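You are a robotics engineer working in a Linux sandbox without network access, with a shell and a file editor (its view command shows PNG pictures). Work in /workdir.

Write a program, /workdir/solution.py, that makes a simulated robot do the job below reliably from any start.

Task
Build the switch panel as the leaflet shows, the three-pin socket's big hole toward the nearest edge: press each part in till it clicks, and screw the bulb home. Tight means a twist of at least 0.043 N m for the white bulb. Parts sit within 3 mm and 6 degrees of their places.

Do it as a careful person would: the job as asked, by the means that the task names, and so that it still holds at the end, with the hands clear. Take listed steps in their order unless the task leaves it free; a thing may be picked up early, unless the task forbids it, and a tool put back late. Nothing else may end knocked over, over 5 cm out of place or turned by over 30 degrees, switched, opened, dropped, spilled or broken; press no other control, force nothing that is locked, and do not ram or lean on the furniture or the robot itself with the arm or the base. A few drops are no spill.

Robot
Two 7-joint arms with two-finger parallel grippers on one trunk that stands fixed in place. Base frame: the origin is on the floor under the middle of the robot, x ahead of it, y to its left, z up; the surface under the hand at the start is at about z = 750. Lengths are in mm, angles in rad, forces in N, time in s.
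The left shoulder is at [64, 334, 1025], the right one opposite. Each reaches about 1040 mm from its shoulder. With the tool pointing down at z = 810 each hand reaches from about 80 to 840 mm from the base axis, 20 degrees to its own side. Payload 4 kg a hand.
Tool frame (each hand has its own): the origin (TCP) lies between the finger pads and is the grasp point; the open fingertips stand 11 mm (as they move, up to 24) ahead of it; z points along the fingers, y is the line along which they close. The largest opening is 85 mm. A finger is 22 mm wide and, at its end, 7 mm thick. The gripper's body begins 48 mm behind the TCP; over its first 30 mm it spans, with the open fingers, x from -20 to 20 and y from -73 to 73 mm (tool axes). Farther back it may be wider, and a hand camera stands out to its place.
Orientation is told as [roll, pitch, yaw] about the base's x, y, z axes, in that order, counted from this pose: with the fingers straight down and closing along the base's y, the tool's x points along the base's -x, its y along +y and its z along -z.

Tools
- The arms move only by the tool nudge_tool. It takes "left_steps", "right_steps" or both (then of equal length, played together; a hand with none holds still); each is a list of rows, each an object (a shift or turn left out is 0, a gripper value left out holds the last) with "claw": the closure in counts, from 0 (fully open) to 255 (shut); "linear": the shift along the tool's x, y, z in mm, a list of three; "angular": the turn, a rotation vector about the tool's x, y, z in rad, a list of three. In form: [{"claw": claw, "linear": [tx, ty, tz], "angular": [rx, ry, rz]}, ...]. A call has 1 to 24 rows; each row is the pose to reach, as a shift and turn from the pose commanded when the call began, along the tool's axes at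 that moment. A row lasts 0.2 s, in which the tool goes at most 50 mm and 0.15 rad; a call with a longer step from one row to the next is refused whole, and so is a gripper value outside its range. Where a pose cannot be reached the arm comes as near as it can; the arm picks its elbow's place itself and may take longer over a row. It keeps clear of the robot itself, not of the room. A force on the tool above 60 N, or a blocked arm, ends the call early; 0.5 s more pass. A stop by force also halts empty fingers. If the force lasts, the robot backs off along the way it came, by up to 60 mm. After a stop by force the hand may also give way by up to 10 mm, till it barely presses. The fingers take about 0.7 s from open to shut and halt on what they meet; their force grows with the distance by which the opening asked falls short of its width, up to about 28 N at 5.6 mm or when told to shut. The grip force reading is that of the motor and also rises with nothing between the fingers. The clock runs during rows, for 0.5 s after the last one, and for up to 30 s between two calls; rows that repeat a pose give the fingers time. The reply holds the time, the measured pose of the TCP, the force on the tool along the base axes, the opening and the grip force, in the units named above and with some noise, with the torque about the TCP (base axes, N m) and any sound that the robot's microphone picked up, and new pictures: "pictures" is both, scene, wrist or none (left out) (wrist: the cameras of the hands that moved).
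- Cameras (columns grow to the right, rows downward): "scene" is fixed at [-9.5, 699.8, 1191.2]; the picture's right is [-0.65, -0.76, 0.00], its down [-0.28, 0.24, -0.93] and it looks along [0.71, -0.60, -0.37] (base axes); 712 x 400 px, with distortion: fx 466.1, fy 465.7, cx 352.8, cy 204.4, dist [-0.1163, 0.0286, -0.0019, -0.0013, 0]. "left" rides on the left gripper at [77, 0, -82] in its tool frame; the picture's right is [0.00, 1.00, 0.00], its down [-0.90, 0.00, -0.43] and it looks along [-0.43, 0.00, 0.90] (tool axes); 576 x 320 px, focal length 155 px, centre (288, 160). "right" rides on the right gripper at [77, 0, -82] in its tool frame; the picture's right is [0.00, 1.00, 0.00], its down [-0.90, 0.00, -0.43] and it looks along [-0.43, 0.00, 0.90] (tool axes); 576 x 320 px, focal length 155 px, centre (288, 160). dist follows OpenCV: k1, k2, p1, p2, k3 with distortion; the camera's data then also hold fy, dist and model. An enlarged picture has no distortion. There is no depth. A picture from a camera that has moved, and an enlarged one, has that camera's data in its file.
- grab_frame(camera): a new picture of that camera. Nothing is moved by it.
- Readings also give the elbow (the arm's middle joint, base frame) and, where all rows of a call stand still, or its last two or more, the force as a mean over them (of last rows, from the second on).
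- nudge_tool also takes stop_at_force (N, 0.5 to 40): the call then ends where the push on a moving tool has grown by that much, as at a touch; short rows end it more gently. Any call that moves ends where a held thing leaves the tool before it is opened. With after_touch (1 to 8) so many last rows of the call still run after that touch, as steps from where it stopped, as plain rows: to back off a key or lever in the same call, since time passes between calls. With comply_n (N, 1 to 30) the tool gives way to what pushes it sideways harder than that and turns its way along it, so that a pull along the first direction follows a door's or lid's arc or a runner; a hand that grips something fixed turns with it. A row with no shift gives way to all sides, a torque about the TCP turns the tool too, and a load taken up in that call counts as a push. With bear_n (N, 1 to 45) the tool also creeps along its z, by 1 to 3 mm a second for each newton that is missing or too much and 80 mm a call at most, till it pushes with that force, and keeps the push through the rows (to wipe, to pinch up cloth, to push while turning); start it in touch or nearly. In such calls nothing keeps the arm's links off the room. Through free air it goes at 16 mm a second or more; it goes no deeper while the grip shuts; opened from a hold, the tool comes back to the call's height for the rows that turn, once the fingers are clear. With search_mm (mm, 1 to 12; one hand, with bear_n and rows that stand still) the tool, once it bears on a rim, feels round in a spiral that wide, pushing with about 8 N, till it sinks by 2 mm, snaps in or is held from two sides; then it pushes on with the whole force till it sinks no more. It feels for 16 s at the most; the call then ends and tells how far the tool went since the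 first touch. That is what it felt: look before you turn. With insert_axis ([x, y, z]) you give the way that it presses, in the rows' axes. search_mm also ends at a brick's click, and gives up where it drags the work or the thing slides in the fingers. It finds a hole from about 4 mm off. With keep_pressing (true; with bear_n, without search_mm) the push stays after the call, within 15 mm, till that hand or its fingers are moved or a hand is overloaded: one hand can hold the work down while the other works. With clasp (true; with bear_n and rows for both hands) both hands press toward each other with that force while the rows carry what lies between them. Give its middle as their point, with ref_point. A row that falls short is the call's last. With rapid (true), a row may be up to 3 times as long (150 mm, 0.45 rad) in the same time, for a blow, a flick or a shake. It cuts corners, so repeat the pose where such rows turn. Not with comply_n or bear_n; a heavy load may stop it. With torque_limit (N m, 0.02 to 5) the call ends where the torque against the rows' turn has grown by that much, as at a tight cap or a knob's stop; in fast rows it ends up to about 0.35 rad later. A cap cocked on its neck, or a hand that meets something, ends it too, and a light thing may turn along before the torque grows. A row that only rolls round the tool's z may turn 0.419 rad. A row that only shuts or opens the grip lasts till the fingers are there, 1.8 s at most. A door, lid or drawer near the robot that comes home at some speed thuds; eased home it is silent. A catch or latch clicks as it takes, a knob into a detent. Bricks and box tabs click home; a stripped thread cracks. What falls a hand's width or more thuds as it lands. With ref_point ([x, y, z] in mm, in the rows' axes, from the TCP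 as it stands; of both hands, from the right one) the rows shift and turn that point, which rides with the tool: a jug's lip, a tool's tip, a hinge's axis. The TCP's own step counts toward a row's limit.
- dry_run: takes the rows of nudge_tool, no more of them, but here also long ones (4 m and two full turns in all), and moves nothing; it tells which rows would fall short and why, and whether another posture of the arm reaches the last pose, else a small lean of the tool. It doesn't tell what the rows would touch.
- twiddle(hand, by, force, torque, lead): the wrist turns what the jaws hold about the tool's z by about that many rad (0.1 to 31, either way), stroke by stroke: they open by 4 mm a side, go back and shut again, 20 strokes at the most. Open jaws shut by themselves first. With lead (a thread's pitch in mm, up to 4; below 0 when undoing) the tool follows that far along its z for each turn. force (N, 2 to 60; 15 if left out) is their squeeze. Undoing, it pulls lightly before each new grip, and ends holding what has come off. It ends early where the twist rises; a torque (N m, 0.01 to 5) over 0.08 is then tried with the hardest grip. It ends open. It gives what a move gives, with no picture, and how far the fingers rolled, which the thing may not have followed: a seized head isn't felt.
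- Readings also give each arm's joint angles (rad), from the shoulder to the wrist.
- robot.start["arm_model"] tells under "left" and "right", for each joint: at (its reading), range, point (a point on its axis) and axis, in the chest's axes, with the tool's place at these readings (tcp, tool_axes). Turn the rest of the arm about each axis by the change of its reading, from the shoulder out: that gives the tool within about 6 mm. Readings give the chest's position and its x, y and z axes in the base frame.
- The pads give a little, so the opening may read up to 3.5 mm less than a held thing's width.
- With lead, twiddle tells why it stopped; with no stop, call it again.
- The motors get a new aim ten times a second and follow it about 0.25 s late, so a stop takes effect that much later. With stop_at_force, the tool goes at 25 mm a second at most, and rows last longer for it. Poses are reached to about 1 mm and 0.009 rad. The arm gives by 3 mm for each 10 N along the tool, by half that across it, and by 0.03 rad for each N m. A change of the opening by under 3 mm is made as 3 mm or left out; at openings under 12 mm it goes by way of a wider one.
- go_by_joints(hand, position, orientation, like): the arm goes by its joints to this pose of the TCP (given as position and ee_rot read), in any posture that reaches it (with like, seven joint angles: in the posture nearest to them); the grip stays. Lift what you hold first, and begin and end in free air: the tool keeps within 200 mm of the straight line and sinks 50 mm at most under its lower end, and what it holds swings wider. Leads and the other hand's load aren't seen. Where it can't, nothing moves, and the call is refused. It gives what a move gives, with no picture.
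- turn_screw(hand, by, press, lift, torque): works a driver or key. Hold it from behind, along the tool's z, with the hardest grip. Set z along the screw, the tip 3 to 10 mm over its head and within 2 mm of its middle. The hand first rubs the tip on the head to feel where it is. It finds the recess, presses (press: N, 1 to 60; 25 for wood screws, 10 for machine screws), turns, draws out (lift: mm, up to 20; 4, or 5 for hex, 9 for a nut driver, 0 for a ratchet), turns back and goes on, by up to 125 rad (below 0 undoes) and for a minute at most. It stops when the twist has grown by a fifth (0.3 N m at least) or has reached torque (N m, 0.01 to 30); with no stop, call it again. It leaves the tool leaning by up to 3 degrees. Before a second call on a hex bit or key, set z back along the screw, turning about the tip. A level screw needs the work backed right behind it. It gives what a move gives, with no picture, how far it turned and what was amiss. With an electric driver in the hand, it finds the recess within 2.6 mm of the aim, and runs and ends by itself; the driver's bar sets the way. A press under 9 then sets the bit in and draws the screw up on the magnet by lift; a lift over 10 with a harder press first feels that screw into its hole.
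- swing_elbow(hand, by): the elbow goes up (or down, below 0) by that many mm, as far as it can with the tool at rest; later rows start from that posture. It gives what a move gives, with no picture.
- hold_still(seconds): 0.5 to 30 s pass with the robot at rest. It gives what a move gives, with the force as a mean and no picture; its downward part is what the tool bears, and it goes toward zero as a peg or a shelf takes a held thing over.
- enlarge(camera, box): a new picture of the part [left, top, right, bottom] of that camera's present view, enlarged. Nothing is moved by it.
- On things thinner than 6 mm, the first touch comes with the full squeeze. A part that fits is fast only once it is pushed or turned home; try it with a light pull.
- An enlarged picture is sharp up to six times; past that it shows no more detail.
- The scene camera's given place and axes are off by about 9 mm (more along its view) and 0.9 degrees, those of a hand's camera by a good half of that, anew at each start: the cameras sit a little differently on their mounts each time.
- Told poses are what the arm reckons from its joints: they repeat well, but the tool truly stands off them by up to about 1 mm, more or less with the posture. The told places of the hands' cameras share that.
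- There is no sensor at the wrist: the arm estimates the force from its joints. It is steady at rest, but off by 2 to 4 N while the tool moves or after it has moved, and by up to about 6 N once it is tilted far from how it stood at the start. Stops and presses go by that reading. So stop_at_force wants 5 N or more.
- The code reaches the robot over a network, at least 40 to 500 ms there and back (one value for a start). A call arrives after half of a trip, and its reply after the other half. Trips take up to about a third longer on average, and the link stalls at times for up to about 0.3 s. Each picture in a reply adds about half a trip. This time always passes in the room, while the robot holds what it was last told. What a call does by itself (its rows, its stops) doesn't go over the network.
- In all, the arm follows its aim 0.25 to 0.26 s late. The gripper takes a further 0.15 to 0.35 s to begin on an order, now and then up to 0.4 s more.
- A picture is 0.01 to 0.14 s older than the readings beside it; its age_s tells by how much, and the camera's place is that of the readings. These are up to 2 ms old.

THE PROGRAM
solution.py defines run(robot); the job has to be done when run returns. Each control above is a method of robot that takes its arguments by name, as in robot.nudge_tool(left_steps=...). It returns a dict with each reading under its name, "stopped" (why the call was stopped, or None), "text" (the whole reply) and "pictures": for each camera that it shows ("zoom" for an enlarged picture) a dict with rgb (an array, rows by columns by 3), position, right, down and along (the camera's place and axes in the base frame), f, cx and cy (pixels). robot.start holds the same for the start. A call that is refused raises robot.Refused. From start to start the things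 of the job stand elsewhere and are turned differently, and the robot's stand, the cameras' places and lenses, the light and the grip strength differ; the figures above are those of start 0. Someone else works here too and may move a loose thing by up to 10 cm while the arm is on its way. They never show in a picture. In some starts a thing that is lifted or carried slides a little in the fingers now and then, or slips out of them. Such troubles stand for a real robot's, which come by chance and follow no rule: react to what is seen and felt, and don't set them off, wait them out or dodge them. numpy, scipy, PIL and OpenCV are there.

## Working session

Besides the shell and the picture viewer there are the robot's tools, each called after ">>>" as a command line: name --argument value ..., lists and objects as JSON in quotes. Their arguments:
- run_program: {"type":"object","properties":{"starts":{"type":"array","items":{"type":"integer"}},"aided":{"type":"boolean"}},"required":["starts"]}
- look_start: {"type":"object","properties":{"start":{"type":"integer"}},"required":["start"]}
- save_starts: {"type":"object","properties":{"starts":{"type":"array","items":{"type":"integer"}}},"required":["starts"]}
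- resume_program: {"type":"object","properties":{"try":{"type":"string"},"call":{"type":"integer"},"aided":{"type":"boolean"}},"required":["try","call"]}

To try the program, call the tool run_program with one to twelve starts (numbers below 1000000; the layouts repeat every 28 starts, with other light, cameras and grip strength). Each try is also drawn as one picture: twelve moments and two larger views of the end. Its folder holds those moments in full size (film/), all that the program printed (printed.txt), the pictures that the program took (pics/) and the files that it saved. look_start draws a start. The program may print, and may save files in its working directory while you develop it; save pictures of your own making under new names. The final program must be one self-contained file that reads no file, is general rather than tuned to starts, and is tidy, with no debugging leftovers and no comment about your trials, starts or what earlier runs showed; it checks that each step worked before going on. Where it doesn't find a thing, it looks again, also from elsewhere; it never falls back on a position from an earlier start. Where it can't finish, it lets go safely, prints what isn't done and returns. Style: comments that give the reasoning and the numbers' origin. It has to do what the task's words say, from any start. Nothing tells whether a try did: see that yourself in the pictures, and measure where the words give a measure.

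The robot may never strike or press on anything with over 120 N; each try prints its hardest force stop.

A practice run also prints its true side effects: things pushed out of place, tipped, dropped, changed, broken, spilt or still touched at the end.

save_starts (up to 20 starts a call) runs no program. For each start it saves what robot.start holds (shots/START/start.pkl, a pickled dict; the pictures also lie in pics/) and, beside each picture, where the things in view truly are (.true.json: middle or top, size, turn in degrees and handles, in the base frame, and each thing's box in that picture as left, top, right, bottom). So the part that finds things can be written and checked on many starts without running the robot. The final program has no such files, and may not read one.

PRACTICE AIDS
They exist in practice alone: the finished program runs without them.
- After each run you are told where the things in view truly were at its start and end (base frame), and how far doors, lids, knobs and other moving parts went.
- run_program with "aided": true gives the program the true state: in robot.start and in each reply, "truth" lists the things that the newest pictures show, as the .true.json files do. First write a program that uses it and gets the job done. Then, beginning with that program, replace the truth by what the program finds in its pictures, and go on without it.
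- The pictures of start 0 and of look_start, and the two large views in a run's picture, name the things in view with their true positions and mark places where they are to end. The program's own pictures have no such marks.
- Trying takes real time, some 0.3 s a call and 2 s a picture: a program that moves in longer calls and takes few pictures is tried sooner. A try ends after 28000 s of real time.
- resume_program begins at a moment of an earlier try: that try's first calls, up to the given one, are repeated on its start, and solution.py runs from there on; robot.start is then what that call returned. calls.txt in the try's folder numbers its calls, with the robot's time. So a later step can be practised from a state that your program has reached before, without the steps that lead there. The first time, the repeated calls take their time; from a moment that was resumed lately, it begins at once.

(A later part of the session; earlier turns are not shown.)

```bash
cd /workdir && cat src/30_vision.py src/35_find.py
```

```text
# ----------------------------------------------------------------------------------------------
# Pictures: colours, and fitting a shape's outline to them
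# ----------------------------------------------------------------------------------------------

def tones(rgb):
    """Log red/green, log blue/green and log green: shade and exposure change only the last.
    The 8 keeps the grain of black pixels from looking like colour."""
    v = np.log(np.asarray(rgb, np.float32) + 8)
    return np.stack([v[..., 0] - v[..., 1], v[..., 2] - v[..., 1], v[..., 1]], -1)


def colour_odds(rgb):
    """For balanced colours, the probability of each of COLOURS (last axis)."""
    t = tones(rgb)
    flat = t.reshape(-1, 3)
    out = np.zeros((len(flat), len(COLOURS)), np.float32)
    for name, mean, spread in PALETTE:
        d = (flat - np.float32(mean)) / np.float32(spread)
        # Student's t rather than a Gaussian, for glints and for mixed pixels along edges.
        out[:, COLOURS.index(name)] += (1 + np.einsum("ij,ij->i", d, d) / 7) ** -5 / np.prod(spread)
    out += 1e-9
    return (out / out.sum(1, keepdims=True)).reshape(*t.shape[:-1], -1)


def exposure(rgb):
    """The factor that gives the wood and the olive in a picture their usual brightness: the cameras set
    their exposure anew for each picture."""
    off = tones(rgb[::5, ::5].reshape(-1, 1, 3)) - tones([WOOD, OLIVE])
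    alike = np.hypot(off[..., 0] / 0.07, off[..., 1] / 0.13) < 1
    return np.exp(-np.median(off[..., 2][alike])) if alike.sum() > 200 else 1.0


def camera_pose(picture):
    axes = np.array([picture[k] for k in ("right", "down", "along")], float).T
    return pose(picture["position"], Rotation.from_matrix(axes).as_matrix())


def at_pixels(image, uv):
    at = np.clip(uv, 0, np.array(image.shape[1::-1]) - 1).astype(int)
    return image[at[..., 1], at[..., 0]]


class View:
    """A picture of a hand's camera. told is the camera's pose by the arm's reckoning, mount the correction
    of it, and lens its told pose in the tool's frame. gains take out the camera's colour cast; if they are
    not known yet, the middle of the table gives them. Pixel (0, 0) has its middle at 0.5, 0.5."""

    def __init__(self, picture, gains, lens, mount, opening):
        self.told = camera_pose(picture)
        self.tool = self.told @ inverse(lens)
        self.f, self.centre = picture["f"], np.array([picture["cx"], picture["cy"]])
        self.size = np.array(picture["rgb"].shape[1::-1])
        self.fingers = [(gripper_solids(round(opening)), self.tool)]
        self._odds, self.known = None, None   # known is what expected gave for the things known
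        self.remount(mount)
        if gains is None:
            table = ground_grid((600, 0), 90, 5.0, TABLE)[:, 45:-45]
            wood = at_pixels(picture["rgb"], self.project(table[self.shows(table)])) + 1.0
            gains = WOOD / np.median(wood / wood[:, 1:2], axis=0) / WOOD[1]
        self.gains, self._rgb = gains, picture["rgb"]
        self._balance = np.float32(gains * exposure(picture["rgb"] * gains))

    @property
    def rgb(self):
        return self._rgb * self._balance

    def remount(self, mount):
        self.camera = self.told @ mount
        self.eye, self._hidden = self.camera[:3, 3], None

    def project(self, points):
        c = (points - self.eye) @ self.camera[:3, :3]
        return self.centre + self.f * c[..., :2] / np.maximum(c[..., 2:], 1e-3)

    def rays(self, uv):
        return unit(np.concatenate([(uv - self.centre) / self.f, np.ones_like(uv[..., :1])], -1)) @ self.camera[:3, :3].T

    def on_level(self, uv, z):
        rays = self.rays(np.asarray(uv, float))
        return self.eye + rays * (z - self.eye[2]) / np.minimum(rays[..., 2:], -1e-3)

    def inside(self, uv, margin=1.0):
        return np.all((uv > margin) & (uv < self.size - margin), axis=-1)

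    def pixel(self, point):
        """The size in mm of a pixel at this point."""
        return max((point - self.eye) @ self.camera[:3, 2], 1.0) / self.f

    def odds(self):
        """The colours' odds at each pixel, in per cent: a survey keeps many views, and bytes take little memory."""
        if self._odds is None:
            self._odds = (100 * colour_odds(cv2.GaussianBlur(self.rgb, (0, 0), 0.7)) + 0.5).astype(np.uint8)
        return self._odds

    def expected(self, things):
        """The numbers of the colours that some things would show in this picture, and -1 elsewhere."""
        canvas = np.full(self.size[::-1], -1, np.int8)
        for solids, T in things:
            paint(canvas, [solid for solid in solids if solid.sunk or not solid.mark], T, self.eye,
                  lambda points: self.project(points) - 0.5, lambda solid: COLOURS.index(solid.colour))
        return canvas

    def hidden(self):
        """Where the hand is in the way."""
        if self._hidden is None:
            self._hidden = self.expected(self.fingers) >= 0
        return self._hidden

    def shows(self, points):
        uv = self.project(points)
        return self.inside(uv) & ~at_pixels(self.hidden(), uv)

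    def odds_at(self, points):
        """The colours' odds at some points, and whether the picture shows these."""
        return at_pixels(self.odds(), self.project(points)) / np.float32(100), self.shows(points)

    def colours(self, uv):
        """Colours at a two-dimensional array of pixel positions."""
        at = (uv - 0.5).astype(np.float32)
        return self._balance * cv2.remap(self._rgb.astype(np.float32), at[..., 0], at[..., 1], cv2.INTER_LINEAR,
                                         borderMode=cv2.BORDER_REPLICATE)


def outline_samples(view, solids, T, others, count=260):
    """Points along the visible outlines of a thing at pose T where two colours meet: the points, the
    outward normals in the picture, the colours inside and outside (-1: unknown), the solids' numbers."""
    eye = apply(inverse(T), view.eye)
    lines = [solid.outline(eye) for solid in solids]
    owner = np.repeat(np.arange(len(solids)), [len(line) for line in lines])
    ends = apply(T, np.concatenate(lines))
    ahead = (ends - view.eye) @ view.camera[:3, 2]
    ends, owner = ends[ahead.min(1) > 15], owner[ahead.min(1) > 15]
    flat = view.project(ends)
    length = np.linalg.norm(flat[:, 1] - flat[:, 0], axis=1)
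    # Lines that run far out of the picture would use up all the samples.
    shown = np.mean([view.inside(flat[:, 0] * s + flat[:, 1] * (1 - s)) for s in (0.1, 0.3, 0.5, 0.7, 0.9)], axis=0)
    length = np.where(shown > 0, np.minimum(length, 3000), 0)
    total = np.cumsum(length)
    if not len(total) or total[-1] < 10:
        return None
    spacing = max(2.0, length @ shown / count)
    along = np.arange(spacing / 2, total[-1], spacing)
    line = np.searchsorted(total, along)
    share = ((total[line] - along) / length[line])[:, None]
    points, owner = ends[line, 0] * share + ends[line, 1] * (1 - share), owner[line]
    uv = view.project(points)
    normal = unit(flat[line, 1] - flat[line, 0])[:, ::-1] * (1, -1)
    middles = view.project(apply(T, [solid.centre for solid in solids]))
    normal *= np.sign(np.sum(normal * (uv - middles[owner]), axis=1))[:, None]
    keep = view.inside(uv, 3)
    points, owner, uv, normal = points[keep], owner[keep], uv[keep], normal[keep]
    # What lies just inside and just outside each point tells whether it is hidden or has no contrast.
    scene = [(solids, T)] + list(others) + view.fingers
    depth, body, colour = (a.reshape(3, -1) for a in cast(
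        scene, view.eye, view.rays(np.concatenate([uv - 0.7 * normal, uv + 0.7 * normal, uv + 2.5 * normal]))))
    own = np.array([COLOURS.index(solid.colour) for solid in solids])[owner]
    distance = np.linalg.norm(points - view.eye, axis=1)
    keep = (body[0] == 0) & (colour[0] == own) & (colour[1] != own) & (colour[2] != own)
    keep &= np.all((body[1:] <= 0) | (depth[1:] > distance - 1), axis=0)
    keep &= depth[0] > distance - 12
    if keep.sum() < 4:
        return None
    return points[keep], normal[keep], own[keep], colour[1][keep], owner[keep]


def find_edges(view, uv, normal, inner, outer, reach):
    """Along each normal, within reach pixels, the step from the inner colour to the outer one:
    its offset and how sure it is (0 to 1)."""
    step = max(1.0, reach / 8)
    n, side = int(np.ceil(reach / step)), 3
    offsets = np.arange(-n - side, n + side + 1) * step
    line = uv[:, None] + normal[:, None] * offsets[:, None]
    across = (normal[:, ::-1] * (1, -1))[:, None]
    rgb = sum(view.colours(line + k * across) for k in (-1, 0, 1)) / 3
    odds = colour_odds(rgb)
    rows = np.arange(len(uv))
    like_inner = np.einsum("ijk,ik->ij", odds, ALIKE[inner])
    middle = np.arange(side, side + 2 * n + 1)
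    before = np.maximum(like_inner[:, middle - 2], like_inner[:, middle - 3])
    after = np.minimum(like_inner[:, middle + 2], like_inner[:, middle + 3])
    slope = np.linalg.norm(rgb[:, 2:] - rgb[:, :-2], axis=2)
    slope = np.pad(slope, ((0, 0), (1, 1)))
    strength = slope[:, middle] / (slope[:, middle] + 25)
    sure = strength * (0.05 + 0.95 * before) * (0.1 + 0.9 * (1 - after))
    peak = (slope[:, middle] >= slope[:, middle - 1]) & (slope[:, middle] >= slope[:, middle + 1])
    best = np.argmax(sure * peak * (1 - 0.4 * (offsets[middle] / (n * step)) ** 2), axis=1)
    a, b, c = (slope[rows, middle[best] + k] for k in (-1, 0, 1))
    fraction = np.clip(0.5 * (c - a) / np.maximum(2 * b - a - c, 1e-6), -0.5, 0.5)
    return offsets[middle[best]] + step * fraction, (sure * peak)[rows, best]


def edge_equations(view, solids, T, others, reach, count=260):
    """The linear equations that the picture sets for a twist of the thing in base axes about its
    origin: rows (px per mm and per rad), offsets (px) and weights."""
    samples = outline_samples(view, solids, T, others, count)
    if samples is None:
        return np.zeros((0, 6)), np.zeros(0), np.zeros(0)
    points, normal, inner, outer, _ = samples
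    uv = view.project(points)
    offset, sure = find_edges(view, uv, normal, inner, outer, reach)
    depth = (points - view.eye) @ view.camera[:3, 2]
    push = np.c_[normal * view.f, -np.sum(normal * (uv - view.centre), axis=1)] / depth[:, None] @ view.camera[:3, :3].T
    return np.c_[push, np.cross(points - T[:3, 3], push)], offset, sure


def robust_solve(rows, offset, sure, stiffness, pull, scale):
    """Least squares with a prior (stiffness, pulling to pull) that gives stray edges ever less weight."""
    step = np.zeros(rows.shape[1])
    for width in (4 * scale, 2 * scale, scale, scale):
        w = sure / (1 + ((offset - rows @ step) / width) ** 2) / max(width, 1.0) ** 2
        step = np.linalg.solve((rows.T * w) @ rows + stiffness, (rows.T * w) @ offset + stiffness @ pull)
    return step


def fit(views, solids, T, others=(), sigma=(20,) * 3 + (0.5,) * 3, axes=np.eye(3), reach=3.0, count=260):
    """Move a thing from pose T till its outlines lie on the pictures' edges. sigma tells how far T may
    be off (mm and rad, along axes), and reach (mm) how far to look at first. Gives the pose and the
    share of the outline that was found."""
    start = T
    frame = np.kron(np.eye(2), axes)
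    # Neighbouring samples share their errors, so the prior counts as if there were a tenth as many.
    stiffness = 10 * frame @ np.diag(np.array(sigma, float) ** -2) @ frame.T
    first = max(reach / np.mean([view.pixel(T[:3, 3]) for view in views]), 3.0)
    plan = list(np.geomspace(first, 3.0, 2 + int(1.5 * np.log2(first / 3))))
    for pixels in plan + [3.0]:
        rows, offset, sure = (np.concatenate(a) for a in zip(*(
            edge_equations(view, solids, T, others, pixels, count) for view in views)))
        if len(rows) < 12:
            return T, 0.0
        back = np.r_[start[:3, 3] - T[:3, 3], Rotation.from_matrix(start[:3, :3] @ T[:3, :3].T).as_rotvec()]
        step = robust_solve(rows, offset, sure, stiffness, back, max(0.6, pixels / 6))
        T = pose(T[:3, 3] + step[:3], turn(step[3:])[:3, :3] @ T[:3, :3])
    return T, float(np.mean((np.abs(offset - rows @ step) < 1.5) & (sure > 0.12)))



# ----------------------------------------------------------------------------------------------
# Finding the panel and the parts
# ----------------------------------------------------------------------------------------------

SURE = 0.55   # a part that is rightly found scores 0.6 to 0.95
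# Directions about 25 degrees apart, along a spiral over the sphere.
ALL_ROUND = [(np.sqrt(1 - z * z) * np.cos(2.4 * k), np.sqrt(1 - z * z) * np.sin(2.4 * k), z)
             for k, z in enumerate(np.linspace(-0.985, 0.985, 66))]


def ground_grid(middle, half, cell, z):
    """Points (rows along y, columns along x) of a level square."""
    steps = np.arange(-half, half + 1) * cell
    x, y = np.meshgrid(middle[0] + steps, middle[1] + steps)
    return np.stack([x, y, np.full_like(x, z)], -1)


def paint(canvas, solids, T, eye, to_pixels, value):
    """Draw a thing's solids, which are stacked along its z, from far to near."""
    height = apply(inverse(T), eye)[2]
    for solid in sorted(solids, key=lambda s: -abs(s.centre[2] - height)):
        corners = np.clip(to_pixels(apply(T, solid.points)) * 8, -80000, 80000).astype(np.int32)
        cv2.fillConvexPoly(canvas, cv2.convexHull(corners), value(solid), shift=3)


def flat_panel(T):
    """A measured pose of the panel, laid flat on the table."""
    return pose((*T[:2, 3], TABLE + PANEL_HEIGHT)) @ turn(Z * np.arctan2(T[1, 0], T[0, 0]))


def find_panel(views, seated=()):
    """The panel is the largest olive patch that the pictures agree on at the level of its top."""
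    level = TABLE + PANEL_HEIGHT
    grid = ground_grid((600, 0), 150, 4.0, level)
    votes = sum((odds[..., COLOURS.index("olive")] - 0.5) * seen for odds, seen in (view.odds_at(grid) for view in views))
    patches = ndimage.label(ndimage.binary_opening(votes > 0))[0]
    for number in 1 + np.argsort(-np.bincount(patches.ravel())[1:])[:3]:
        middle, size, angle = cv2.minAreaRect(grid[patches == number][:, :2].astype(np.float32))
        if abs(max(size) - 340) > 50 or abs(min(size) - 180) > 50:
            continue
        angle = np.radians(angle + 90 * (size[1] > size[0]))
        marks = np.array([(middle[0] + x, middle[1] + y, level) for x, y in product((-100, 0, 100), repeat=2)])
        best = sorted(views, key=lambda view: view.pixel(marks[4]) - 0.5 * view.shows(marks).sum())[:4]
        fits = [fit([view], PANEL, T, [(kind.solids, T @ seat) for kind, seat in seated], (20, 20, 8, .02, .02, .1), reach=16)
                for view in best for T in (pose(marks[4]) @ turn(Z * a) for a in (angle, angle + np.pi))]
        T, quality = max(fits, key=lambda f: f[1])
        if quality > 0.4:
            return flat_panel(T)
    raise Trouble("the panel isn't to be seen")


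def calibrate(views, T, others=()):
    """The hand cameras sit some 5 mm and 0.5 degrees off their told poses. From each camera's views of the
    panel, which lies flat on the table, find these errors (the mounts) together with the panel's pose."""
    start, mounts = T, [np.eye(4) for _ in views]
    stiffness = 10 * np.diag(np.array([50, 50, 0.01, 1e-4, 1e-4, 1] + ([4] * 3 + [0.01] * 3) * len(views)) ** -2.0)
    for reach in (18, 10, 5, 3, 3):
        equations = []
        for hand, view in ((hand, view) for hand, own in enumerate(views) for view in own):
            pixels = max(3.0, reach / view.pixel(T[:3, 3]))
            rows, offset, sure = edge_equations(view, PANEL, T, others, pixels, 400)
            moment = rows[:, 3:] + np.cross(T[:3, 3] - view.eye, rows[:, :3])
            full = np.c_[rows, np.zeros((len(rows), 6 * len(views)))]
            full[:, 6 * hand + 6:6 * hand + 12] = -np.c_[rows[:, :3] @ view.camera[:3, :3], moment @ view.camera[:3, :3]]
            equations.append((full, offset, sure))
        pull = np.concatenate([start[:3, 3] - T[:3, 3], np.zeros(3), *(-untwist(mount) for mount in mounts)])
        step = robust_solve(*(np.concatenate(a) for a in zip(*equations)), stiffness, pull, max(0.8, reach / 5))
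        T = pose(T[:3, 3] + step[:3], turn(step[3:6])[:3, :3] @ T[:3, :3])
        for hand, own in enumerate(views):
            mounts[hand] = mounts[hand] @ twist(step[6 * hand + 6:6 * hand + 12])
            for view in own:
                view.remount(mounts[hand])
    return T, mounts


def support(panel, point):
    """The level of what is under a point: the panel's top or the table."""
    return TABLE + PANEL_HEIGHT * np.all(np.abs(apply(inverse(panel), point)[:2]) < (170, 90))


def blobs(view, alike, panel, allowed):
    """The places of part-sized patches of some colours that the known things don't account for."""
    def place(uv):
        # A part's middle is about 14 mm over what it lies on.
        return view.on_level(uv, 14 + support(panel, view.on_level(uv, TABLE + PANEL_HEIGHT + 14)))

    explained = cv2.dilate(np.append(alike, False)[view.known].astype(np.uint8), np.ones((9, 9)))
    mask = (view.odds()[..., alike].sum(-1) > 50) & (explained == 0) & ~view.hidden()
    mask &= at_pixels(allowed, cells(view.on_level(np.indices(view.size).T + 0.5, TABLE)))
    mask = cv2.morphologyEx(mask.astype(np.uint8), cv2.MORPH_OPEN, np.ones((3, 3)))
    _, patches, stats, middles = cv2.connectedComponentsWithStats(mask)
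    for number in range(1, len(stats)):
        middle = place(middles[number] + 0.5)
        area = stats[number, cv2.CC_STAT_AREA] * view.pixel(middle) ** 2
        if 130 < area < 7000:
            yield middle
        if 2200 < area < 7000:   # it may be two parts in touch
            uv = np.argwhere(patches == number)[:, ::-1] + 0.5
            along = (uv - uv.mean(0)) @ np.linalg.svd(uv - uv.mean(0), full_matrices=False)[2][0]
            yield from (place(uv[side * along > 0].mean(0)) for side in (1, -1))


def match(view, kind, poses, slack, cell):
    """Slide a part from each pose along the table, by up to slack mm, to where its colours are like the
    picture's. The score is the share of it that is alike, less what spills over its outline."""
    half, free, rim = int(46 / cell), int(slack / cell), 2 * round(4.5 / cell) + 1
    size = 2 * half + 1
    middle = apply(poses[0], kind.middle)
    grid = ground_grid(middle, half + free, cell, middle[2])
    odds, seen = view.odds_at(grid)
    colours = list(dict.fromkeys(COLOURS.index(solid.colour) for solid in kind.solids))
    alike = np.where(seen[..., None], odds @ ALIKE[colours].T, np.float32(0.3))
    # Nor does a pixel tell much where a known thing would show that colour anyway.
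    known = np.r_[ALIKE[colours].T, np.zeros((1, len(colours)))][at_pixels(view.known, view.project(grid))]
    alike = np.where(known > 0.5, np.minimum(alike, 0.4), alike)
    windows = np.lib.stride_tricks.sliding_window_view(alike, (size, size), (0, 1)).reshape((2 * free + 1) ** 2, -1)

    def to_pixels(points):
        flat = view.eye + (points - view.eye) * ((middle[2] - view.eye[2]) / (points[:, 2:] - view.eye[2]))
        return (flat - middle)[:, :2] / cell + half

    canvas = np.zeros((len(poses), size, size), np.uint8)
    for sheet, T in zip(canvas, poses):
        paint(sheet, kind.solids, T, view.eye, to_pixels, lambda s: 1 + colours.index(COLOURS.index(s.colour)))
    templates = (canvas[:, None] == 1 + np.arange(len(colours))[:, None, None]).astype(np.float32)
    templates[:, 0] -= (np.array([cv2.dilate(sheet, np.ones((rim, rim))) for sheet in canvas]) > 0) & (canvas == 0)
    scores = templates.reshape(len(poses), -1) @ windows.T / np.count_nonzero(canvas, axis=(1, 2))[:, None]
    down, across = np.divmod(scores.argmax(1), 2 * free + 1)
    return [(score, shifted(T, ((x - free) * cell, (y - free) * cell, 0)))
            for score, T, x, y in zip(scores.max(1), poses, across, down)]


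def best_views(views, place):
    """The sharpest and steepest views of a place, each from another standpoint: three if they are good."""
    around = place + 32 * np.array([X, -X, Y, -Y, 0 * X])
    costs = [view.pixel(place) / max(unit(view.eye - place)[2], 0.1) ** 2 + 0.6 * np.sum(~view.shows(around)) for view in views]
    chosen = []
    for cost, view in sorted(zip(costs, views), key=lambda pair: pair[0]):
        good = cost < min(costs) * (4 if len(chosen) < 2 else 2)
        if good and view.shows(around).sum() > 3 and all(np.linalg.norm(view.eye - other.eye) > 60 for other in chosen):
            chosen.append(view)
    return chosen[:3]


def likeness(views, kind, T):
    return np.mean([match(view, kind, [T], 2, 1.4)[0][0] for view in views])


def rate(views, kind, T, known, sigma):
    """Fit a part to some views from a guess: a (score, kind, pose) triple."""
    if not views:
        return 0.0, kind, T
    T, quality = fit(views, kind.solids, T, known, sigma, reach=5, count=120)
    # The more freedom a fit has, the better it looks, so the plainer way of lying gets the benefit.
    return quality * max(likeness(views, kind, T), 0) * (1 if lies_as(kind.steady, T) else 0.9 if lies_as(kind.rests, T) else 0.8), kind, T


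def explain(views, kinds, place, known, tilted):
    """The ways in which one of some kinds of part may lie at a place: (score, kind, pose) triples."""
    views = best_views(views, place)
    if not views:
        return []
    guesses = []
    for kind in kinds:
        for rest in [resting(kind.solids, up) for up in ALL_ROUND] if tilted else kind.rests:
            turns = 24 // kind.turns if abs(rest[2, 2]) > 0.999 else 24
            poses = [pose(place - 14 * Z) @ turn(Z * k * np.pi / 12) @ rest for k in range(turns)]
            found = sorted(match(views[0], kind, poses, 18, 2.2), key=lambda f: -f[0])
            # The runner-up is worth a fit only if it is turned quite another way.
            others = [f for f in found if gap(f[1], found[0][1])[1] > 0.6]
            guesses += [(score, kind, T) for score, T in found[:1] + others[:1]]
    guesses.sort(key=lambda g: -g[0])
    guesses = [(score, kind, T) for score, kind, T in guesses[:14 + 16 * tilted] if score > max(0.3, 0.7 * guesses[0][0])]
    raised = []
    for score, kind, T in guesses:
        # It may lie on something, or in a cut-out. The other views tell how far along the first one's ray it is.
        ray, rise = views[0].eye - apply(T, kind.middle), 0
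        if tilted and len(views) > 1:
            rise = max(range(-21, 64, 7), key=lambda h: likeness(views[1:], kind, shifted(T, ray * h / ray[2])) - 0.001 * abs(h))
        T = shifted(T, ray * rise / ray[2])
        raised.append((score + match(views[-1], kind, [T], 6, 2.2)[0][0], kind, T))
    sigma = (6, 6, 6, .2, .2, .3) if tilted else (6, 6, 1, .02, .02, .3)
    return [rate(views, kind, T, known, sigma) for _, kind, T in sorted(raised, key=lambda g: -g[0])[:6 + 6 * tilted]]


def search(views, kinds, known, allowed, tried, tilted):
    """Explain each patch of these kinds' colour, but for those near the (place, radius) pairs tried. Lying
    anyhow, a part may show more of its other colours than of its main one."""
    colours = {solid.colour for kind in kinds for solid in kind.solids[:None if tilted else 1] if not solid.mark}
    alike = np.isin(COLOURS, [name for family in FAMILIES if colours & set(family) for name in family])
    places = [(view.pixel(place) / unit(view.eye - place)[2] ** 2, place)
              for view in views for place in blobs(view, alike, known[0][1], allowed)]
    guesses = []
    for _, place in sorted(places, key=lambda pair: pair[0]):
        if all(np.linalg.norm(place - other) > radius for other, radius in tried):
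            found = explain(views, kinds, place, known, tilted)
            tried = tried + [(place, 20)] + [(apply(T, kind.middle), 30) for score, kind, T in found if score > SURE]
            guesses += found
    return guesses


def choose(guesses, wanted, panel, allowed, least):
    """The best guesses that are not in the same place, at most one for each entry of wanted; and what is missing."""
    found, missing = [], list(wanted)
    for score, kind, T in sorted(guesses, key=lambda g: -g[0]):
        middle = apply(T, kind.middle)
        free = all(np.linalg.norm(middle - apply(U, other.middle)) > 22 for _, other, U in found)
        possible = middle[2] > support(panel, middle) - 12 and at_pixels(allowed, cells(middle))
        if score > least and kind in missing and free and possible:
            missing.remove(kind)
            found.append((score, kind, T))
    return found, missing


def find_parts(views, wanted, known, allowed, earlier):
    """(score, kind, pose) triples for the kinds wanted, on allowed cells of the ground. The first of the known
    things is the panel. Where parts lay earlier is tried first, then parts lying flat, and last, for what is
    still missing, parts that have fallen anyhow."""
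    for view in views:
        view.known = view.expected(known)
    guesses = [rate(best_views(views, apply(part.pose, part.kind.middle)), part.kind, part.pose, known,
                    (3, 3, 1, .02, .02, .1)) for part in earlier]
    tried = [(apply(T, kind.middle), 30) for score, kind, T in guesses if score > SURE]
    for family in FAMILIES:
        guesses += search(views, [kind for kind in dict.fromkeys(wanted) if kind.colour in family], known, allowed, tried, False)
    found, missing = choose(guesses, wanted, known[0][1], allowed, 0.45)
    if missing:
        known = known + [(kind.solids, T) for _, kind, T in found]
        for view in views:
            view.known = view.expected(known)
        for kind in dict.fromkeys(missing):
            guesses += search(views, [kind], known, allowed, [], True)
    return choose(guesses, wanted, known[0][1], allowed, 0.25)[0]
```

```bash
cd /workdir && cat src/40_kin.py src/45_room.py src/50_arm.py
```

```text
# ----------------------------------------------------------------------------------------------
# What an arm can reach
# ----------------------------------------------------------------------------------------------

DOWN = np.diag([-1.0, 1.0, -1.0])   # the tool's axes at roll, pitch and yaw 0


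class Kinematics:
    """With all joints at 0 the arm points straight up and its axes are z, y, z, y, z, y, z in turn.
    They miss each other by 12 mm at most, so a ball shoulder and a ball wrist, with the elbow straight
    up between them, are model enough for choosing poses; the robot itself finds the exact postures."""

    def __init__(self, model, chest):
        points, axes = np.array(model["point"]) + chest, unit(np.array(model["axis"]))
        tool = pose(np.array(model["tcp"]) + chest, np.array(model["tool_axes"]).T)
        for j, reading in enumerate(model["at"]):
            back = pose(points[j]) @ turn(-axes[j] * reading) @ pose(-points[j])
            points[j + 1:], axes[j + 1:], tool = apply(back, points[j + 1:]), axes[j + 1:] @ back[:3, :3].T, back @ tool
        self.tool_axes, self.signs = tool[:3, :3], np.sign(axes.sum(1))[4:]
        self.limits = np.array(model["range"])[4:, 1]
        self.shoulder = np.r_[points[0, :2], points[1, 2]]
        self.upper, self.fore = points[3, 2] - points[1, 2], points[5, 2] - points[3, 2]
        self.hand = tool[2, 3] - points[5, 2]

    def wrist(self, tools):
        """For tool poses: the wrist's place, its distance from the shoulder, its three joint angles, and
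        by how much the upper arm leans toward it."""
        place = tools[:, :3, 3] - self.hand * tools[:, :3, 2]
        span, out = np.linalg.norm(place - self.shoulder, axis=1), unit(place - self.shoulder)
        cosine = np.clip((self.fore ** 2 + span ** 2 - self.upper ** 2) / (2 * self.fore * span), -1, 1)[:, None]
        hinge = unit(np.cross(Z, out))
        fore = cosine * out - np.sqrt(1 - cosine ** 2) * np.cross(out, hinge)
        R = np.stack([np.cross(hinge, fore), hinge, fore], 1) @ tools[:, :3, :3] @ self.tool_axes.T
        angles = np.c_[np.arctan2(R[:, 1, 2], R[:, 0, 2]), np.arccos(np.clip(R[:, 2, 2], -1, 1)),
                       np.arctan2(R[:, 2, 1], -R[:, 2, 0])]
        lean = np.arccos(out[:, 2]) - np.arcsin(np.sqrt(1 - cosine[:, 0] ** 2) * self.fore / self.upper)
        return place, span, angles * self.signs, lean

    def strain(self, tools):
        """0 for tool poses that are reached with ease, up to 1 near a limit, inf beyond."""
        place, span, angles, lean = self.wrist(tools)
        swing, bend, roll = np.abs(angles).T
        # Each term is a margin in units of a comfortable one. Stretched out, or with the wrist straight or
        # the upper arm upright, small moves of the tool take large ones of the joints. The last two keep
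        # the wrist off the trunk and off the other arm where that is parked.
        least = np.min([(self.upper + self.fore - 9 - span) / 50, (span - 275) / 60, (lean - 0.08) / 0.2,
                        (self.limits[1] - 0.1 - bend) / 0.3, (bend - 0.2) / 0.35,
                        (2.2 - swing) / 0.8, (self.limits[2] - 0.2 - roll) / 0.4,
                        (place[:, 0] - 190) / 100, (place[:, 1] * np.sign(self.shoulder[1]) + 200) / 120], axis=0)
        return np.where(least > 0, (1 - np.minimum(least, 1)) ** 2, np.inf)

    def elbow_top(self, tool):
        """How high the elbow can be."""
        return self.shoulder[2] + self.upper * np.cos(self.wrist(tool[None])[3][0])

    def path(self, start, goal, roll):
        """Poses along a straight line. The tool tips over by the shortest way, but rolls about its own
        axis whichever way round keeps the last joint, now at the angle roll, farthest from its limit."""
        share = np.linspace(0, 1, 200)[:, None]
        tipping = unit(np.cross(start[:3, 2], goal[:3, 2])) * angle_between(start[:3, 2], goal[:3, 2])
        rest = untwist(inverse(turn(tipping) @ start) @ goal)[5]
        paths = np.tile(np.eye(4), (3, len(share), 1, 1))
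        for path, rolling in zip(paths, (rest, rest - 2 * np.pi, rest + 2 * np.pi)):
            path[:, :3, 3] = start[:3, 3] * (1 - share) + goal[:3, 3] * share
            path[:, :3, :3] = (Rotation.from_rotvec(share * tipping).as_matrix() @ start[:3, :3]
                               @ Rotation.from_rotvec(share * Z * rolling).as_matrix())
        rolls = np.unwrap([self.wrist(path)[2][:, 2] for path in paths])
        return paths[np.argmin(np.abs(roll + rolls[:, -1] - rolls[:, 0]))]


# ----------------------------------------------------------------------------------------------
# What stands in the way
# ----------------------------------------------------------------------------------------------

CELL = 2.0
GROUND = ground_grid((650, 0), 450, CELL, TABLE)[:, 175:-175]   # x from 100 to 1200, y within 900


def cells(points):
    """The columns and rows of GROUND under some points."""
    return (points[..., :2] - GROUND[0, 0, :2].astype(points.dtype)) / CELL


def patch(mm):
    return np.ones((round(mm / CELL) | 1,) * 2, np.uint8)


def grown(mask, mm):
    return cv2.dilate(mask.astype(np.uint8), patch(2 * mm)) > 0


def opened(mask, mm):
    """What is left of a mask where it is at least so wide."""
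    return cv2.morphologyEx(mask.astype(np.uint8), cv2.MORPH_OPEN, patch(mm)) > 0


def closed(mask, mm):
    return cv2.morphologyEx(mask.astype(np.uint8), cv2.MORPH_CLOSE, patch(mm)) > 0


def wood_behind(views, points):
    """Whether some picture shows wood where a point is: then nothing of another colour is there."""
    return np.any([view.shows(points) & (at_pixels(view.odds()[..., 0], view.project(points)) > 60) for view in views], axis=0)


def find_table(views):
    """The cells of the ground where some picture shows wood, and those of the table's whole top."""
    wood = opened(wood_behind(views, GROUND), 10)
    patches = ndimage.label(opened(wood, 30))[0]
    largest = np.argwhere(patches == 1 + np.argmax(np.bincount(patches.ravel(), minlength=2)[1:]))[:, ::-1]
    top = cv2.fillConvexPoly(np.zeros(wood.shape, np.uint8), cv2.convexHull(largest.astype(np.int32)), 1)
    return wood, top > 0


def find_leaflets(wood, top, panel):
    """The heights of what is large and has the table in front of it: the leaflets, which lean back by
    35 degrees (taken as 30), and the wall."""
    covered = Heights([(PANEL, panel)]).wide > 0
    large = opened(~wood & ~covered & (np.cumsum(top, axis=1) > 300 / CELL), 90)
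    large = grown(large, 15) & ~wood
    return np.minimum(np.cumsum(large, axis=1) * CELL * np.tan(np.pi / 3), 400) + 8 * large


def find_clutter(views, things, top, leaflets):
    """The heights of all that is not known: where the steepest pictures show something other than plain
    wood. That takes in the rack, which has the table's colour but sharp edges. It is 20 mm high, and
    nothing small on the table is over 50."""
    odd, weights = np.zeros((2, *top.shape))
    for view in views:
        uv = view.project(GROUND)
        unknown = cv2.dilate((view.expected(things) >= 0).astype(np.uint8), np.ones((7, 7))) == 0
        weight = (view.shows(GROUND) & at_pixels(unknown, uv)) * unit(view.eye - GROUND)[..., 2] ** 10 * view.f ** 2
        shade = tones(cv2.GaussianBlur(view.rgb, (0, 0), 1))[..., 2]
        odd += weight * at_pixels((view.odds()[..., 0] < 40) | (np.hypot(*np.gradient(shade)) > 0.05), uv)
        weights += weight
    # Known things cast shadows, and a leaflet hides the table on either side of it.
    plain = grown(Heights(things).top > 0, 11) | grown(~top, 11) | ndimage.maximum_filter1d(leaflets > 0, 81, axis=0)
    small = opened(closed((odd > 0.5 * weights) & ~plain, 20), 10) & ~plain
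    level = np.zeros(top.shape)
    level[small] = np.where(wood_behind(views, GROUND[small] + 22 * Z), 22, 50)
    return (TABLE + np.maximum(leaflets, level)).astype(np.float32)


class Heights:
    """How high the clutter and some known things stand over each cell of the ground. As nothing overhangs
    in such a map, a hand that is clear at a pose is also clear on its way straight up from there."""

    def __init__(self, things, clutter=0.0):
        top = np.zeros(GROUND.shape[:2], np.float32) + np.float32(clutter)
        for solids, T in things:
            for points in (apply(T, solid.points) for solid in solids if not solid.mark):
                outline = cv2.convexHull(np.round(cells(points)).astype(np.int32))
                x, y, width, length = cv2.boundingRect(np.maximum(outline, 0))
                part = top[y:y + length, x:x + width]
                if part.size:
                    sheet = cv2.fillConvexPoly(np.zeros_like(part), outline - np.int32((x, y)), float(points[:, 2].max()))
                    np.maximum(part, sheet, out=part)
        self.top = top
        # The hand's front gets 2 mm of room on all sides. Its back gets 12, as it is tested at coarser points.
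        self.near, self.wide = cv2.dilate(top, patch(6)), cv2.dilate(top, patch(26))

    def over(self, heights, tools, points):
        """For each of some poses, how far the lowest of some points that ride with it is over the heights."""
        out = []
        for batch in np.array_split(tools.astype(np.float32), len(tools) // 200 + 1):   # to spare memory
            placed = points @ np.swapaxes(batch[:, :3, :3], 1, 2) + batch[:, None, :3, 3]
            out.append((placed[..., 2] - at_pixels(heights, cells(placed) + 0.5)).min(1))
        return np.concatenate(out)

    def clearance(self, tools, opening):
        """For tool poses: by how much the hand could sink before its front touches, and before its back is
        within 4 mm of something."""
        front, back = gripper_points(round(opening))
        return self.over(self.near, tools, front), self.over(self.wide, tools, back) - 4


# ----------------------------------------------------------------------------------------------
# Moving an arm
# ----------------------------------------------------------------------------------------------

SHUT = 255
# Each hand looks the table over from four standpoints on its side: x, y, the lean that the reach asks for,
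# and the x of the middles of two close pictures. The first is where it parks, with the joints at PARKED.
STATIONS = [(420, 520, 0.0, (370, 560)), (685, 400, 0.42, (720, 880)),
            (685, 60, 0.42, (720, 880)), (420, 60, 0.0, (370, 560))]
STATION_LEVEL = TABLE + 320
PARKED = [-0.5, 0.25, 0, 1.5, 0, 1.35, 0.5]


class Trouble(Exception):
    """A step has not worked: things may no longer be where they were thought to be."""


def leaning(place, lean, yaw=np.pi):
    """A tool pose whose fingers point off straight down by a level vector (rad). With yaw pi the camera
    is on the far side and the last joint in the middle of its range."""
    return pose(place) @ turn((lean[1], -lean[0], 0)) @ turn(Z * yaw) @ pose(axes=DOWN)


class Arm:
    def __init__(self, robot, name):
        start = robot.start
        self.robot, self.name = robot, name
        self.kinematics = Kinematics(start["arm_model"][name], start["chest position"])
        self.side = np.sign(self.kinematics.shoulder[1])
        self.clicks = 0
        self.read(start)
        picture = start["pictures"][name]
        self.lens = inverse(self.pose) @ camera_pose(picture)
        self.f, self.size = picture["f"], np.array(picture["rgb"].shape[1::-1])
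        self.mount, self.gains = np.eye(4), None
        self.stations = [leaning((x, y * self.side, STATION_LEVEL), (lean, 0)) for x, y, lean, _ in STATIONS]
        self.load, self.source = None, None   # the points of the part in hand, and the pose it was taken at
        self.tried = []                       # poses that have been tried for the present part

    def listen(self, reply):
        self.clicks += len(re.findall(r"heard.*(?:snap|click)", reply["text"]))

    def read(self, reply):
        place, angles, self.joints, self.elbow, self.opening = (
            reply[f"{self.name}_{key}"] for key in ("position", "ee_rot", "joint angles", "elbow", "grip_width"))
        self.pose = pose(place, Rotation.from_euler("xyz", angles).as_matrix() @ DOWN)
        self.listen(reply)
        return reply["stopped"]

    def rows(self, poses, closure=None, **options):
        """One call through some poses. Gives why it was stopped, if it was. The rows are counted from where
        the tool stands rather than from where it was sent, so that each call makes up for the last one's error."""
        grip = {} if closure is None else {"claw": closure}
        steps = [dict(linear=six[:3].tolist(), angular=six[3:].tolist(), **grip)
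                 for six in (untwist(inverse(self.pose) @ T) for T in poses)]
        return self.read(self.robot.nudge_tool(**{self.name + "_steps": steps}, **options))

    def line(self, goal, step, **options):
        """A short straight move in rows of about step mm; the last is repeated to let the arm settle."""
        six = untwist(inverse(self.pose) @ goal)
        count = int(min(max(np.linalg.norm(six[:3]) / step, np.linalg.norm(six[3:]) / 0.12), 22)) + 1
        return self.rows([self.pose @ twist(six * min(k / count, 1)) for k in range(1, count + 2)], **options)

    def settle(self, goal):
        """Go to a nearby pose, and once more if the first move ends over 0.5 mm off to the side."""
        self.line(goal, 3)
        if np.hypot(*(self.pose - goal)[:2, 3]) > 0.5:
            self.line(goal, 3)

    def rise(self, by, **options):
        return self.line(shifted(self.pose, by * Z), 15, **options)

    def bear(self, force, **options):
        """Push straight down with a force for 2 s."""
        self.rows([self.pose] * 10, bear_n=force, insert_axis=(-self.pose[2, :3]).tolist(), **options)

    def push(self, force):
        """The arm gives most at its shoulder, so it would push outward with half the force as well, which jams
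        a part in its slot. So it gives way sideways."""
        self.bear(force, comply_n=3)

    def grip(self, closure):
        self.read(self.robot.nudge_tool(**{self.name + "_steps": [{"claw": closure}]}))

    def let_go(self, slack):
        self.load = None
        self.grip(claw(self.opening + slack))
        self.rise(HOVER)

    def travel(self, goal, heights, closure=None):
        """Go to a pose over all that is in the way. The way is no higher than need be, so that a part that
        slips out doesn't fall far."""
        sag = self.kinematics.elbow_top(self.pose) - self.elbow[2]
        if sag > 45:   # the elbow drifts round; the reach was planned with it up
            self.read(self.robot.swing_elbow(hand=self.name, by=float(sag)))
        for _ in range(3):
            path = self.kinematics.path(self.pose, goal, self.joints[6])
            room = np.min(heights.clearance(path, self.opening) + heights.clearance(path, 85), axis=0)
            if self.load is not None:
                room = np.minimum(room, heights.over(heights.wide, path, self.load))
            lift = ndimage.uniform_filter1d(ndimage.maximum_filter1d(np.maximum(25 - room, 0), 41), 21)
            rise, fall = np.linspace(0, lift[0], 60), np.linspace(lift[-1], 0, 60)
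            path = np.concatenate([path[[0] * 60], path, path[[-1] * 60]])
            path[:, 2, 3] += np.r_[rise, lift, fall]
            self.follow(path, closure)
            distance, angle = gap(self.pose, goal)
            if distance < 8 and angle < 0.06:
                return
        raise Trouble(f"the {self.name} arm fell short of a pose")

    def follow(self, path, closure):
        # The rows share the way evenly, each under the 50 mm and 0.15 rad that a row may have.
        turns = Rotation.from_matrix(np.swapaxes(path[:-1, :3, :3], 1, 2) @ path[1:, :3, :3]).magnitude()
        done = np.r_[0, np.cumsum(np.maximum(np.linalg.norm(np.diff(path[:, :3, 3], axis=0), axis=1) / 40, turns / 0.115))]
        marks = np.searchsorted(done, np.linspace(0, done[-1], int(done[-1]) + 2)[1:])
        poses = list(path[marks]) + [path[-1]]
        for first in range(0, len(poses), 24):
            distance, angle = gap(self.pose, poses[first])
            if distance > 49.5 or angle > 0.149:
                return   # it has fallen behind
            stopped = self.rows(poses[first:first + 24], closure)
            if stopped:
                raise Trouble(f"the {self.name} arm was stopped on its way: {stopped}")

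    def parked(self):
        return gap(self.pose, self.stations[0])[0] < 10

    def park(self, heights):
        """Go out of the other arm's way. Joints that have wound up are unwound there, far from everything."""
        if not self.parked():
            with suppress(Trouble):
                self.travel(self.stations[0], heights(), 0)
        wound = np.abs(np.subtract(self.joints, PARKED)).max() > 1.8
        if gap(self.pose, self.stations[0])[0] < 150 and (wound or not self.parked()):
            with suppress(self.robot.Refused):
                self.read(self.robot.go_by_joints(hand=self.name, position=self.stations[0][:3, 3].tolist(),
                                                  orientation=[0, 0, np.pi], like=PARKED))
        if not self.parked():
            raise Trouble(f"the {self.name} arm can't get out of the way")

    def look(self, point, span):
        """A picture of about span mm round a point, as far as the camera sees it from here."""
        local = apply(inverse(self.pose @ self.lens @ self.mount), point)
        depth = max(local[2], 20)
        half = self.size / 2 * np.clip(span * self.f / depth / self.size[1], 1 / 6, 1)
        middle = np.clip(self.size / 2 + self.f * local[:2] / depth, half, self.size - half)
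        reply = self.robot.enlarge(camera=self.name, box=[round(v) for v in (*middle - half, *middle + half)])
        self.listen(reply)
        view = View(reply["pictures"]["zoom"], self.gains, self.lens, self.mount, self.opening)
        self.gains = view.gains
        return view
```

```bash
cd /workdir && cat src/60_plan.py
```

```text
# ----------------------------------------------------------------------------------------------
# Choosing the arm, the grip and the way
# ----------------------------------------------------------------------------------------------

HOVER = 60.0   # how far over a pose the hand stops to look
# Fingers that let go and rise straight up must close along a nearly level line. To take a part that has fallen
# askew they may slant more: however it lies, one of its three axes has a slope under 0.58.
LEVEL, SLANTING = 0.33, 0.6

# A part is taken by an arm with a grip and brought to a goal. If that is a seat, the hand has room to
# bring it to within short mm of there, and place is its entry in STEPS; else it is set down to be taken anew.
Move = namedtuple("Move", "cost part arm grip goal place short")


class Part:
    """A loose part. doubt scales how far its pose may be off; aligned tells that its turn has been measured
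    by a look of its own, which only the holder and the bulb need."""

    def __init__(self, kind, T):
        self.kind = kind
        self.move_to(T, 1.0)

    def move_to(self, T, doubt):
        self.pose, self.doubt, self.aligned = T, doubt, False


def holding(arms, grips, poses, heights, slack, slope=LEVEL):
    """For a part at each of some poses and each of its grips: the cost for each arm (inf if it can't), and
    the fingers' clearance when they are shut on the part or slack mm wider. The line along which they close
    may rise by slope."""
    shape = len(poses), len(grips)
    tools = (np.array(poses)[:, None] @ np.array([grip.pose for grip in grips])).reshape(-1, 4, 4)
    widths = np.tile([grip.width for grip in grips], len(poses))
    lean = angle_between(tools[:, :3, 2], -Z)
    cost, room = np.full((len(arms), len(tools)), np.inf), np.full(len(tools), -np.inf)
    level = (lean < 1.0) & (np.abs(tools[:, 2, 1]) < slope)
    for own, arm in zip(cost, arms):
        strain = np.maximum(*(arm.kinematics.strain(shifted(tools[level], Z * up)) for up in (0, HOVER)))
        own[level] = 2 * strain + 0.6 * lean[level] ** 2
        for T in arm.tried:   # what has been tried has not worked
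            own += 0.7 * np.all(np.abs(tools - T) < (0.3, 0.3, 0.3, 25), axis=(1, 2))
    reached = np.isfinite(cost).any(0)
    for width in set(widths[reached]):
        some = reached & (widths == width)
        front, back = np.min([heights.clearance(tools[some], min(w, 85)) for w in (width, width + slack)], axis=0)
        room[some] = np.where(back > 0, front, -np.inf)
    # A camera on the low side of a leaning hand sees little of what the hand comes down on.
    cost += 0.3 * np.maximum(-tools[:, 2, 0], 0) + 6 * np.maximum(np.abs(tools[:, 2, 1]) - LEVEL, 0)
    return cost.reshape(-1, *shape), room.reshape(shape)


def on_table(arms, grips, poses, heights, slack, slope=LEVEL):
    """The costs (arms, poses, grips) of taking a part up or setting it down."""
    cost, room = holding(arms, grips, poses, heights, slack, slope)
    return np.where(room > 0, cost + 0.3 * np.clip(1 - room / 3, 0, 1), np.inf)


def seats(kind, seat):
    """The poses in which a part fits its seat."""
    return [seat @ turn(Z * 2 * np.pi * k / kind.turns) for k in range(kind.turns)]


def at_seat(arms, kind, poses, heights):
    """The costs of putting a part in, and by how much the hand falls short. Once it is nearly half way
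    in it stays, and the fingertips can press it home."""
    cost, room = holding(arms, kind.grips, poses, heights, 10)
    short = np.maximum(0.5 - room, 0)
    low_camera = np.maximum(-(poses[:, None, 2, :3] * [grip.pose[:3, 0] for grip in kind.grips]).sum(-1), 0)
    allowed = 0.58 * kind.depth if kind.presses else 0
    # A plug that is let go half way in tends to jam on its pins.
    cost += (2.0 if kind in (GREEN_PLUG, BLACK_PLUG) else 0.3) * (short > 0) + np.minimum(short, 20) / kind.depth
    return np.where(short <= allowed, cost + 1.2 * low_camera, np.inf), short


def clear_spots(heights, top):
    """Places to set a part down at: for five regions within easy reach, the one with most room round it."""
    room = cv2.distanceTransform((top & (heights.top <= TABLE)).astype(np.uint8), cv2.DIST_L2, 3) * CELL
    spots = set()
    for anchor in ((420, 250), (420, 0), (420, -250), (620, 280), (620, -280)):
        merit = np.minimum(room, 110) - 0.25 * np.linalg.norm(GROUND[..., :2] - anchor, axis=-1)
        spots.add(np.argmax(np.where(room > 48, merit, -np.inf)))
    return GROUND.reshape(-1, 3)[list(spots)]


def plan(arms, parts, places, panel, heights_without, top, ways, slack):
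    """The cheapest first move toward bringing one of some parts, all of one kind, to one of its places.
    Where no grip suits both the part's pose and a seat, it is set down on the way, lying in one of some ways."""
    kind = parts[0].kind
    stop_over = 1.8   # the cost of setting a part down and taking it anew
    grip_costs = np.array([grip.cost for grip in kind.grips])
    goals = np.array([T for _, at in places for T in seats(kind, panel @ pose(at))])
    heights = heights_without(parts[0] if len(parts) == 1 else None)
    ends, short = at_seat(arms, kind, goals, heights)
    starts = np.concatenate([on_table(arms, kind.grips, [part.pose], heights_without(part), slack, SLANTING)
                             for part in parts], axis=1)
    starts += grip_costs + np.array([0.25 * arm.parked() for arm in arms])[:, None, None]
    if (starts.min(1) + ends.min(1)).min() > stop_over + 0.3:
        rests = np.array([pose(spot) @ turn(Z * k * np.pi / 6) @ rest for spot in clear_spots(heights, top)
                          for rest in ways for k in range(12 if rest[2, 2] < 0.999 else max(12 // kind.turns, 1))])
        between = on_table(arms, kind.grips, rests, heights, slack)
        goals, ends = np.concatenate([goals, rests]), np.concatenate([ends, between + np.inf], axis=1)
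        for _ in range(3):
            onward = (between + grip_costs + ends.min(1, keepdims=True)).min((0, 2))
            ends[:, len(short):] = between + stop_over + onward[:, None]
    total = starts.min(1) + ends.min(1)
    arm, grip = np.unravel_index(total.argmin(), total.shape)
    part, goal = starts[arm, :, grip].argmin(), ends[arm, :, grip].argmin()
    seat = (places[goal // kind.turns], short[goal, grip]) if goal < len(short) else (None, 0.0)
    return Move(total.min(), parts[part], arms[arm], kind.grips[grip], goals[goal], *seat)


def plan_rough(arms, part, heights, top):
    """For a part that no grip suits where it lies: a grip that is askew about the vertical, or shallower. The
    part may or may not turn into line as the fingers shut, so it is only moved to a clear spot."""
    up = part.pose[2, :3]
    grips = [Grip(pose(grip.centre + higher * up) @ turn(up * a) @ pose(-grip.centre) @ grip.pose, grip.centre,
                  round(grip.width + 22 * abs(a)), grip.cost + 4 * abs(a) + 0.5 * higher, True)
             for grip in part.kind.grips for a in np.linspace(-0.45, 0.45, 7) for higher in (0, 2.5)]
    goals = [pose(spot) @ turn(Z * k * np.pi / 4) @ resting(part.kind.solids, up)
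             for spot in clear_spots(heights, top) for k in range(8)]
    starts = on_table(arms, grips, [part.pose], heights, 10)[:, 0] + [grip.cost for grip in grips]
    usable = np.flatnonzero(np.isfinite(starts.min(0)))
    if not len(usable):
        raise Trouble(f"no hand can get at the {part.kind.name}")
    total = starts[:, None, usable] + on_table(arms, [grips[k] for k in usable], goals, heights, 10)
    arm, goal, grip = np.unravel_index(total.argmin(), total.shape)
    return Move(total.min(), part, arms[arm], grips[usable[grip]], goals[goal], None, 0.0)


def plan_drag(arms, part, panel, heights, top):
    """For a part that no grip suits where it lies: an arm, the pose of its shut fingertips on the part's top,
    and the shift by which they can draw it to where it can be taken. None if there is no such way, or if the
    part would roll away under them."""
    kind = part.kind
    above = apply(part.pose, kind.solids[0].centre) + 100 * Z
    if (kind.turns > 2 and abs(part.pose[2, 2]) < 0.9) or support(panel, above) > TABLE:
        return None
    crown = above - Z * cast([(kind.solids, part.pose)], above, -Z[None])[0][0]
    tips = [grip for a in np.radians(range(0, 180, 15)) for grip in fingertips(0, (np.cos(a), np.sin(a), 0), 0)]
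    inland, least, best = ~grown(~top, 50), np.inf, None
    for length, a in product((40, 80, 120), np.radians(range(0, 360, 20))):
        way = np.linspace(0, length, 7)[1:, None] * (np.cos(a), np.sin(a), 0)
        poses = np.array([shifted(part.pose, by) for by in way])
        if at_pixels(inland, cells(crown + way[-1])) and heights.over(heights.top, poses, kind.points).min() > -3:
            cost = on_table(arms, tips, [pose(crown + by) for by in (0, *way[1::2])], heights, 0).max(1) + length / 200
            # It may lag behind, so there should be a grip for it a little short of the end as well.
            cost += (on_table(arms, kind.grips, poses[-2:], heights, 16) + [g.cost for g in kind.grips]).min((0, 2)).max()
            arm, grip = np.unravel_index(cost.argmin(), cost.shape)
            if cost.min() < least:
                least, best = cost.min(), (arms[arm], pose(crown) @ tips[grip].pose, way[-1])
    return best


def best_hold(arms, grips, poses, heights, slack, extra=0.0):
    """The arm and the tool's pose for the easiest of some grips on a thing at any of some poses."""
    cost, room = holding(arms, grips, poses, heights, slack)
    cost += np.array([0.5 * arm.parked() for arm in arms])[:, None, None] + [grip.cost for grip in grips] + extra
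    cost = np.where(room > 0, cost, np.inf)
    if not np.isfinite(cost.min()):
        raise Trouble("no arm has room or reach")
    arm, T, grip = np.unravel_index(cost.argmin(), cost.shape)
    tool = poses[T] @ grips[grip].pose
    arms[arm].tried.append(tool)
    return arms[arm], tool, grips[grip]


def over_ball(arms, ball):
    """An arm, its pose on the bulb's ball, and one over that to look from. To turn the bulb the tool must be
    within some 5 degrees of upright, so it leans no more than the reach asks for."""
    for lean, arm in product(np.radians(range(15)), sorted(arms, key=lambda arm: arm.parked())):
        outward = unit((ball - arm.kinematics.shoulder)[:2])
        tool, hover = (leaning(ball + up * Z, (lean + more) * outward) @ pose((16 - tip(BALL)) * Z)
                       for up, more in ((0, 0), (55, 0.12)))
        if np.isfinite(arm.kinematics.strain(np.array([tool, hover]))).all():
            return arm, tool, hover
    raise Trouble("no arm reaches the bulb")
```

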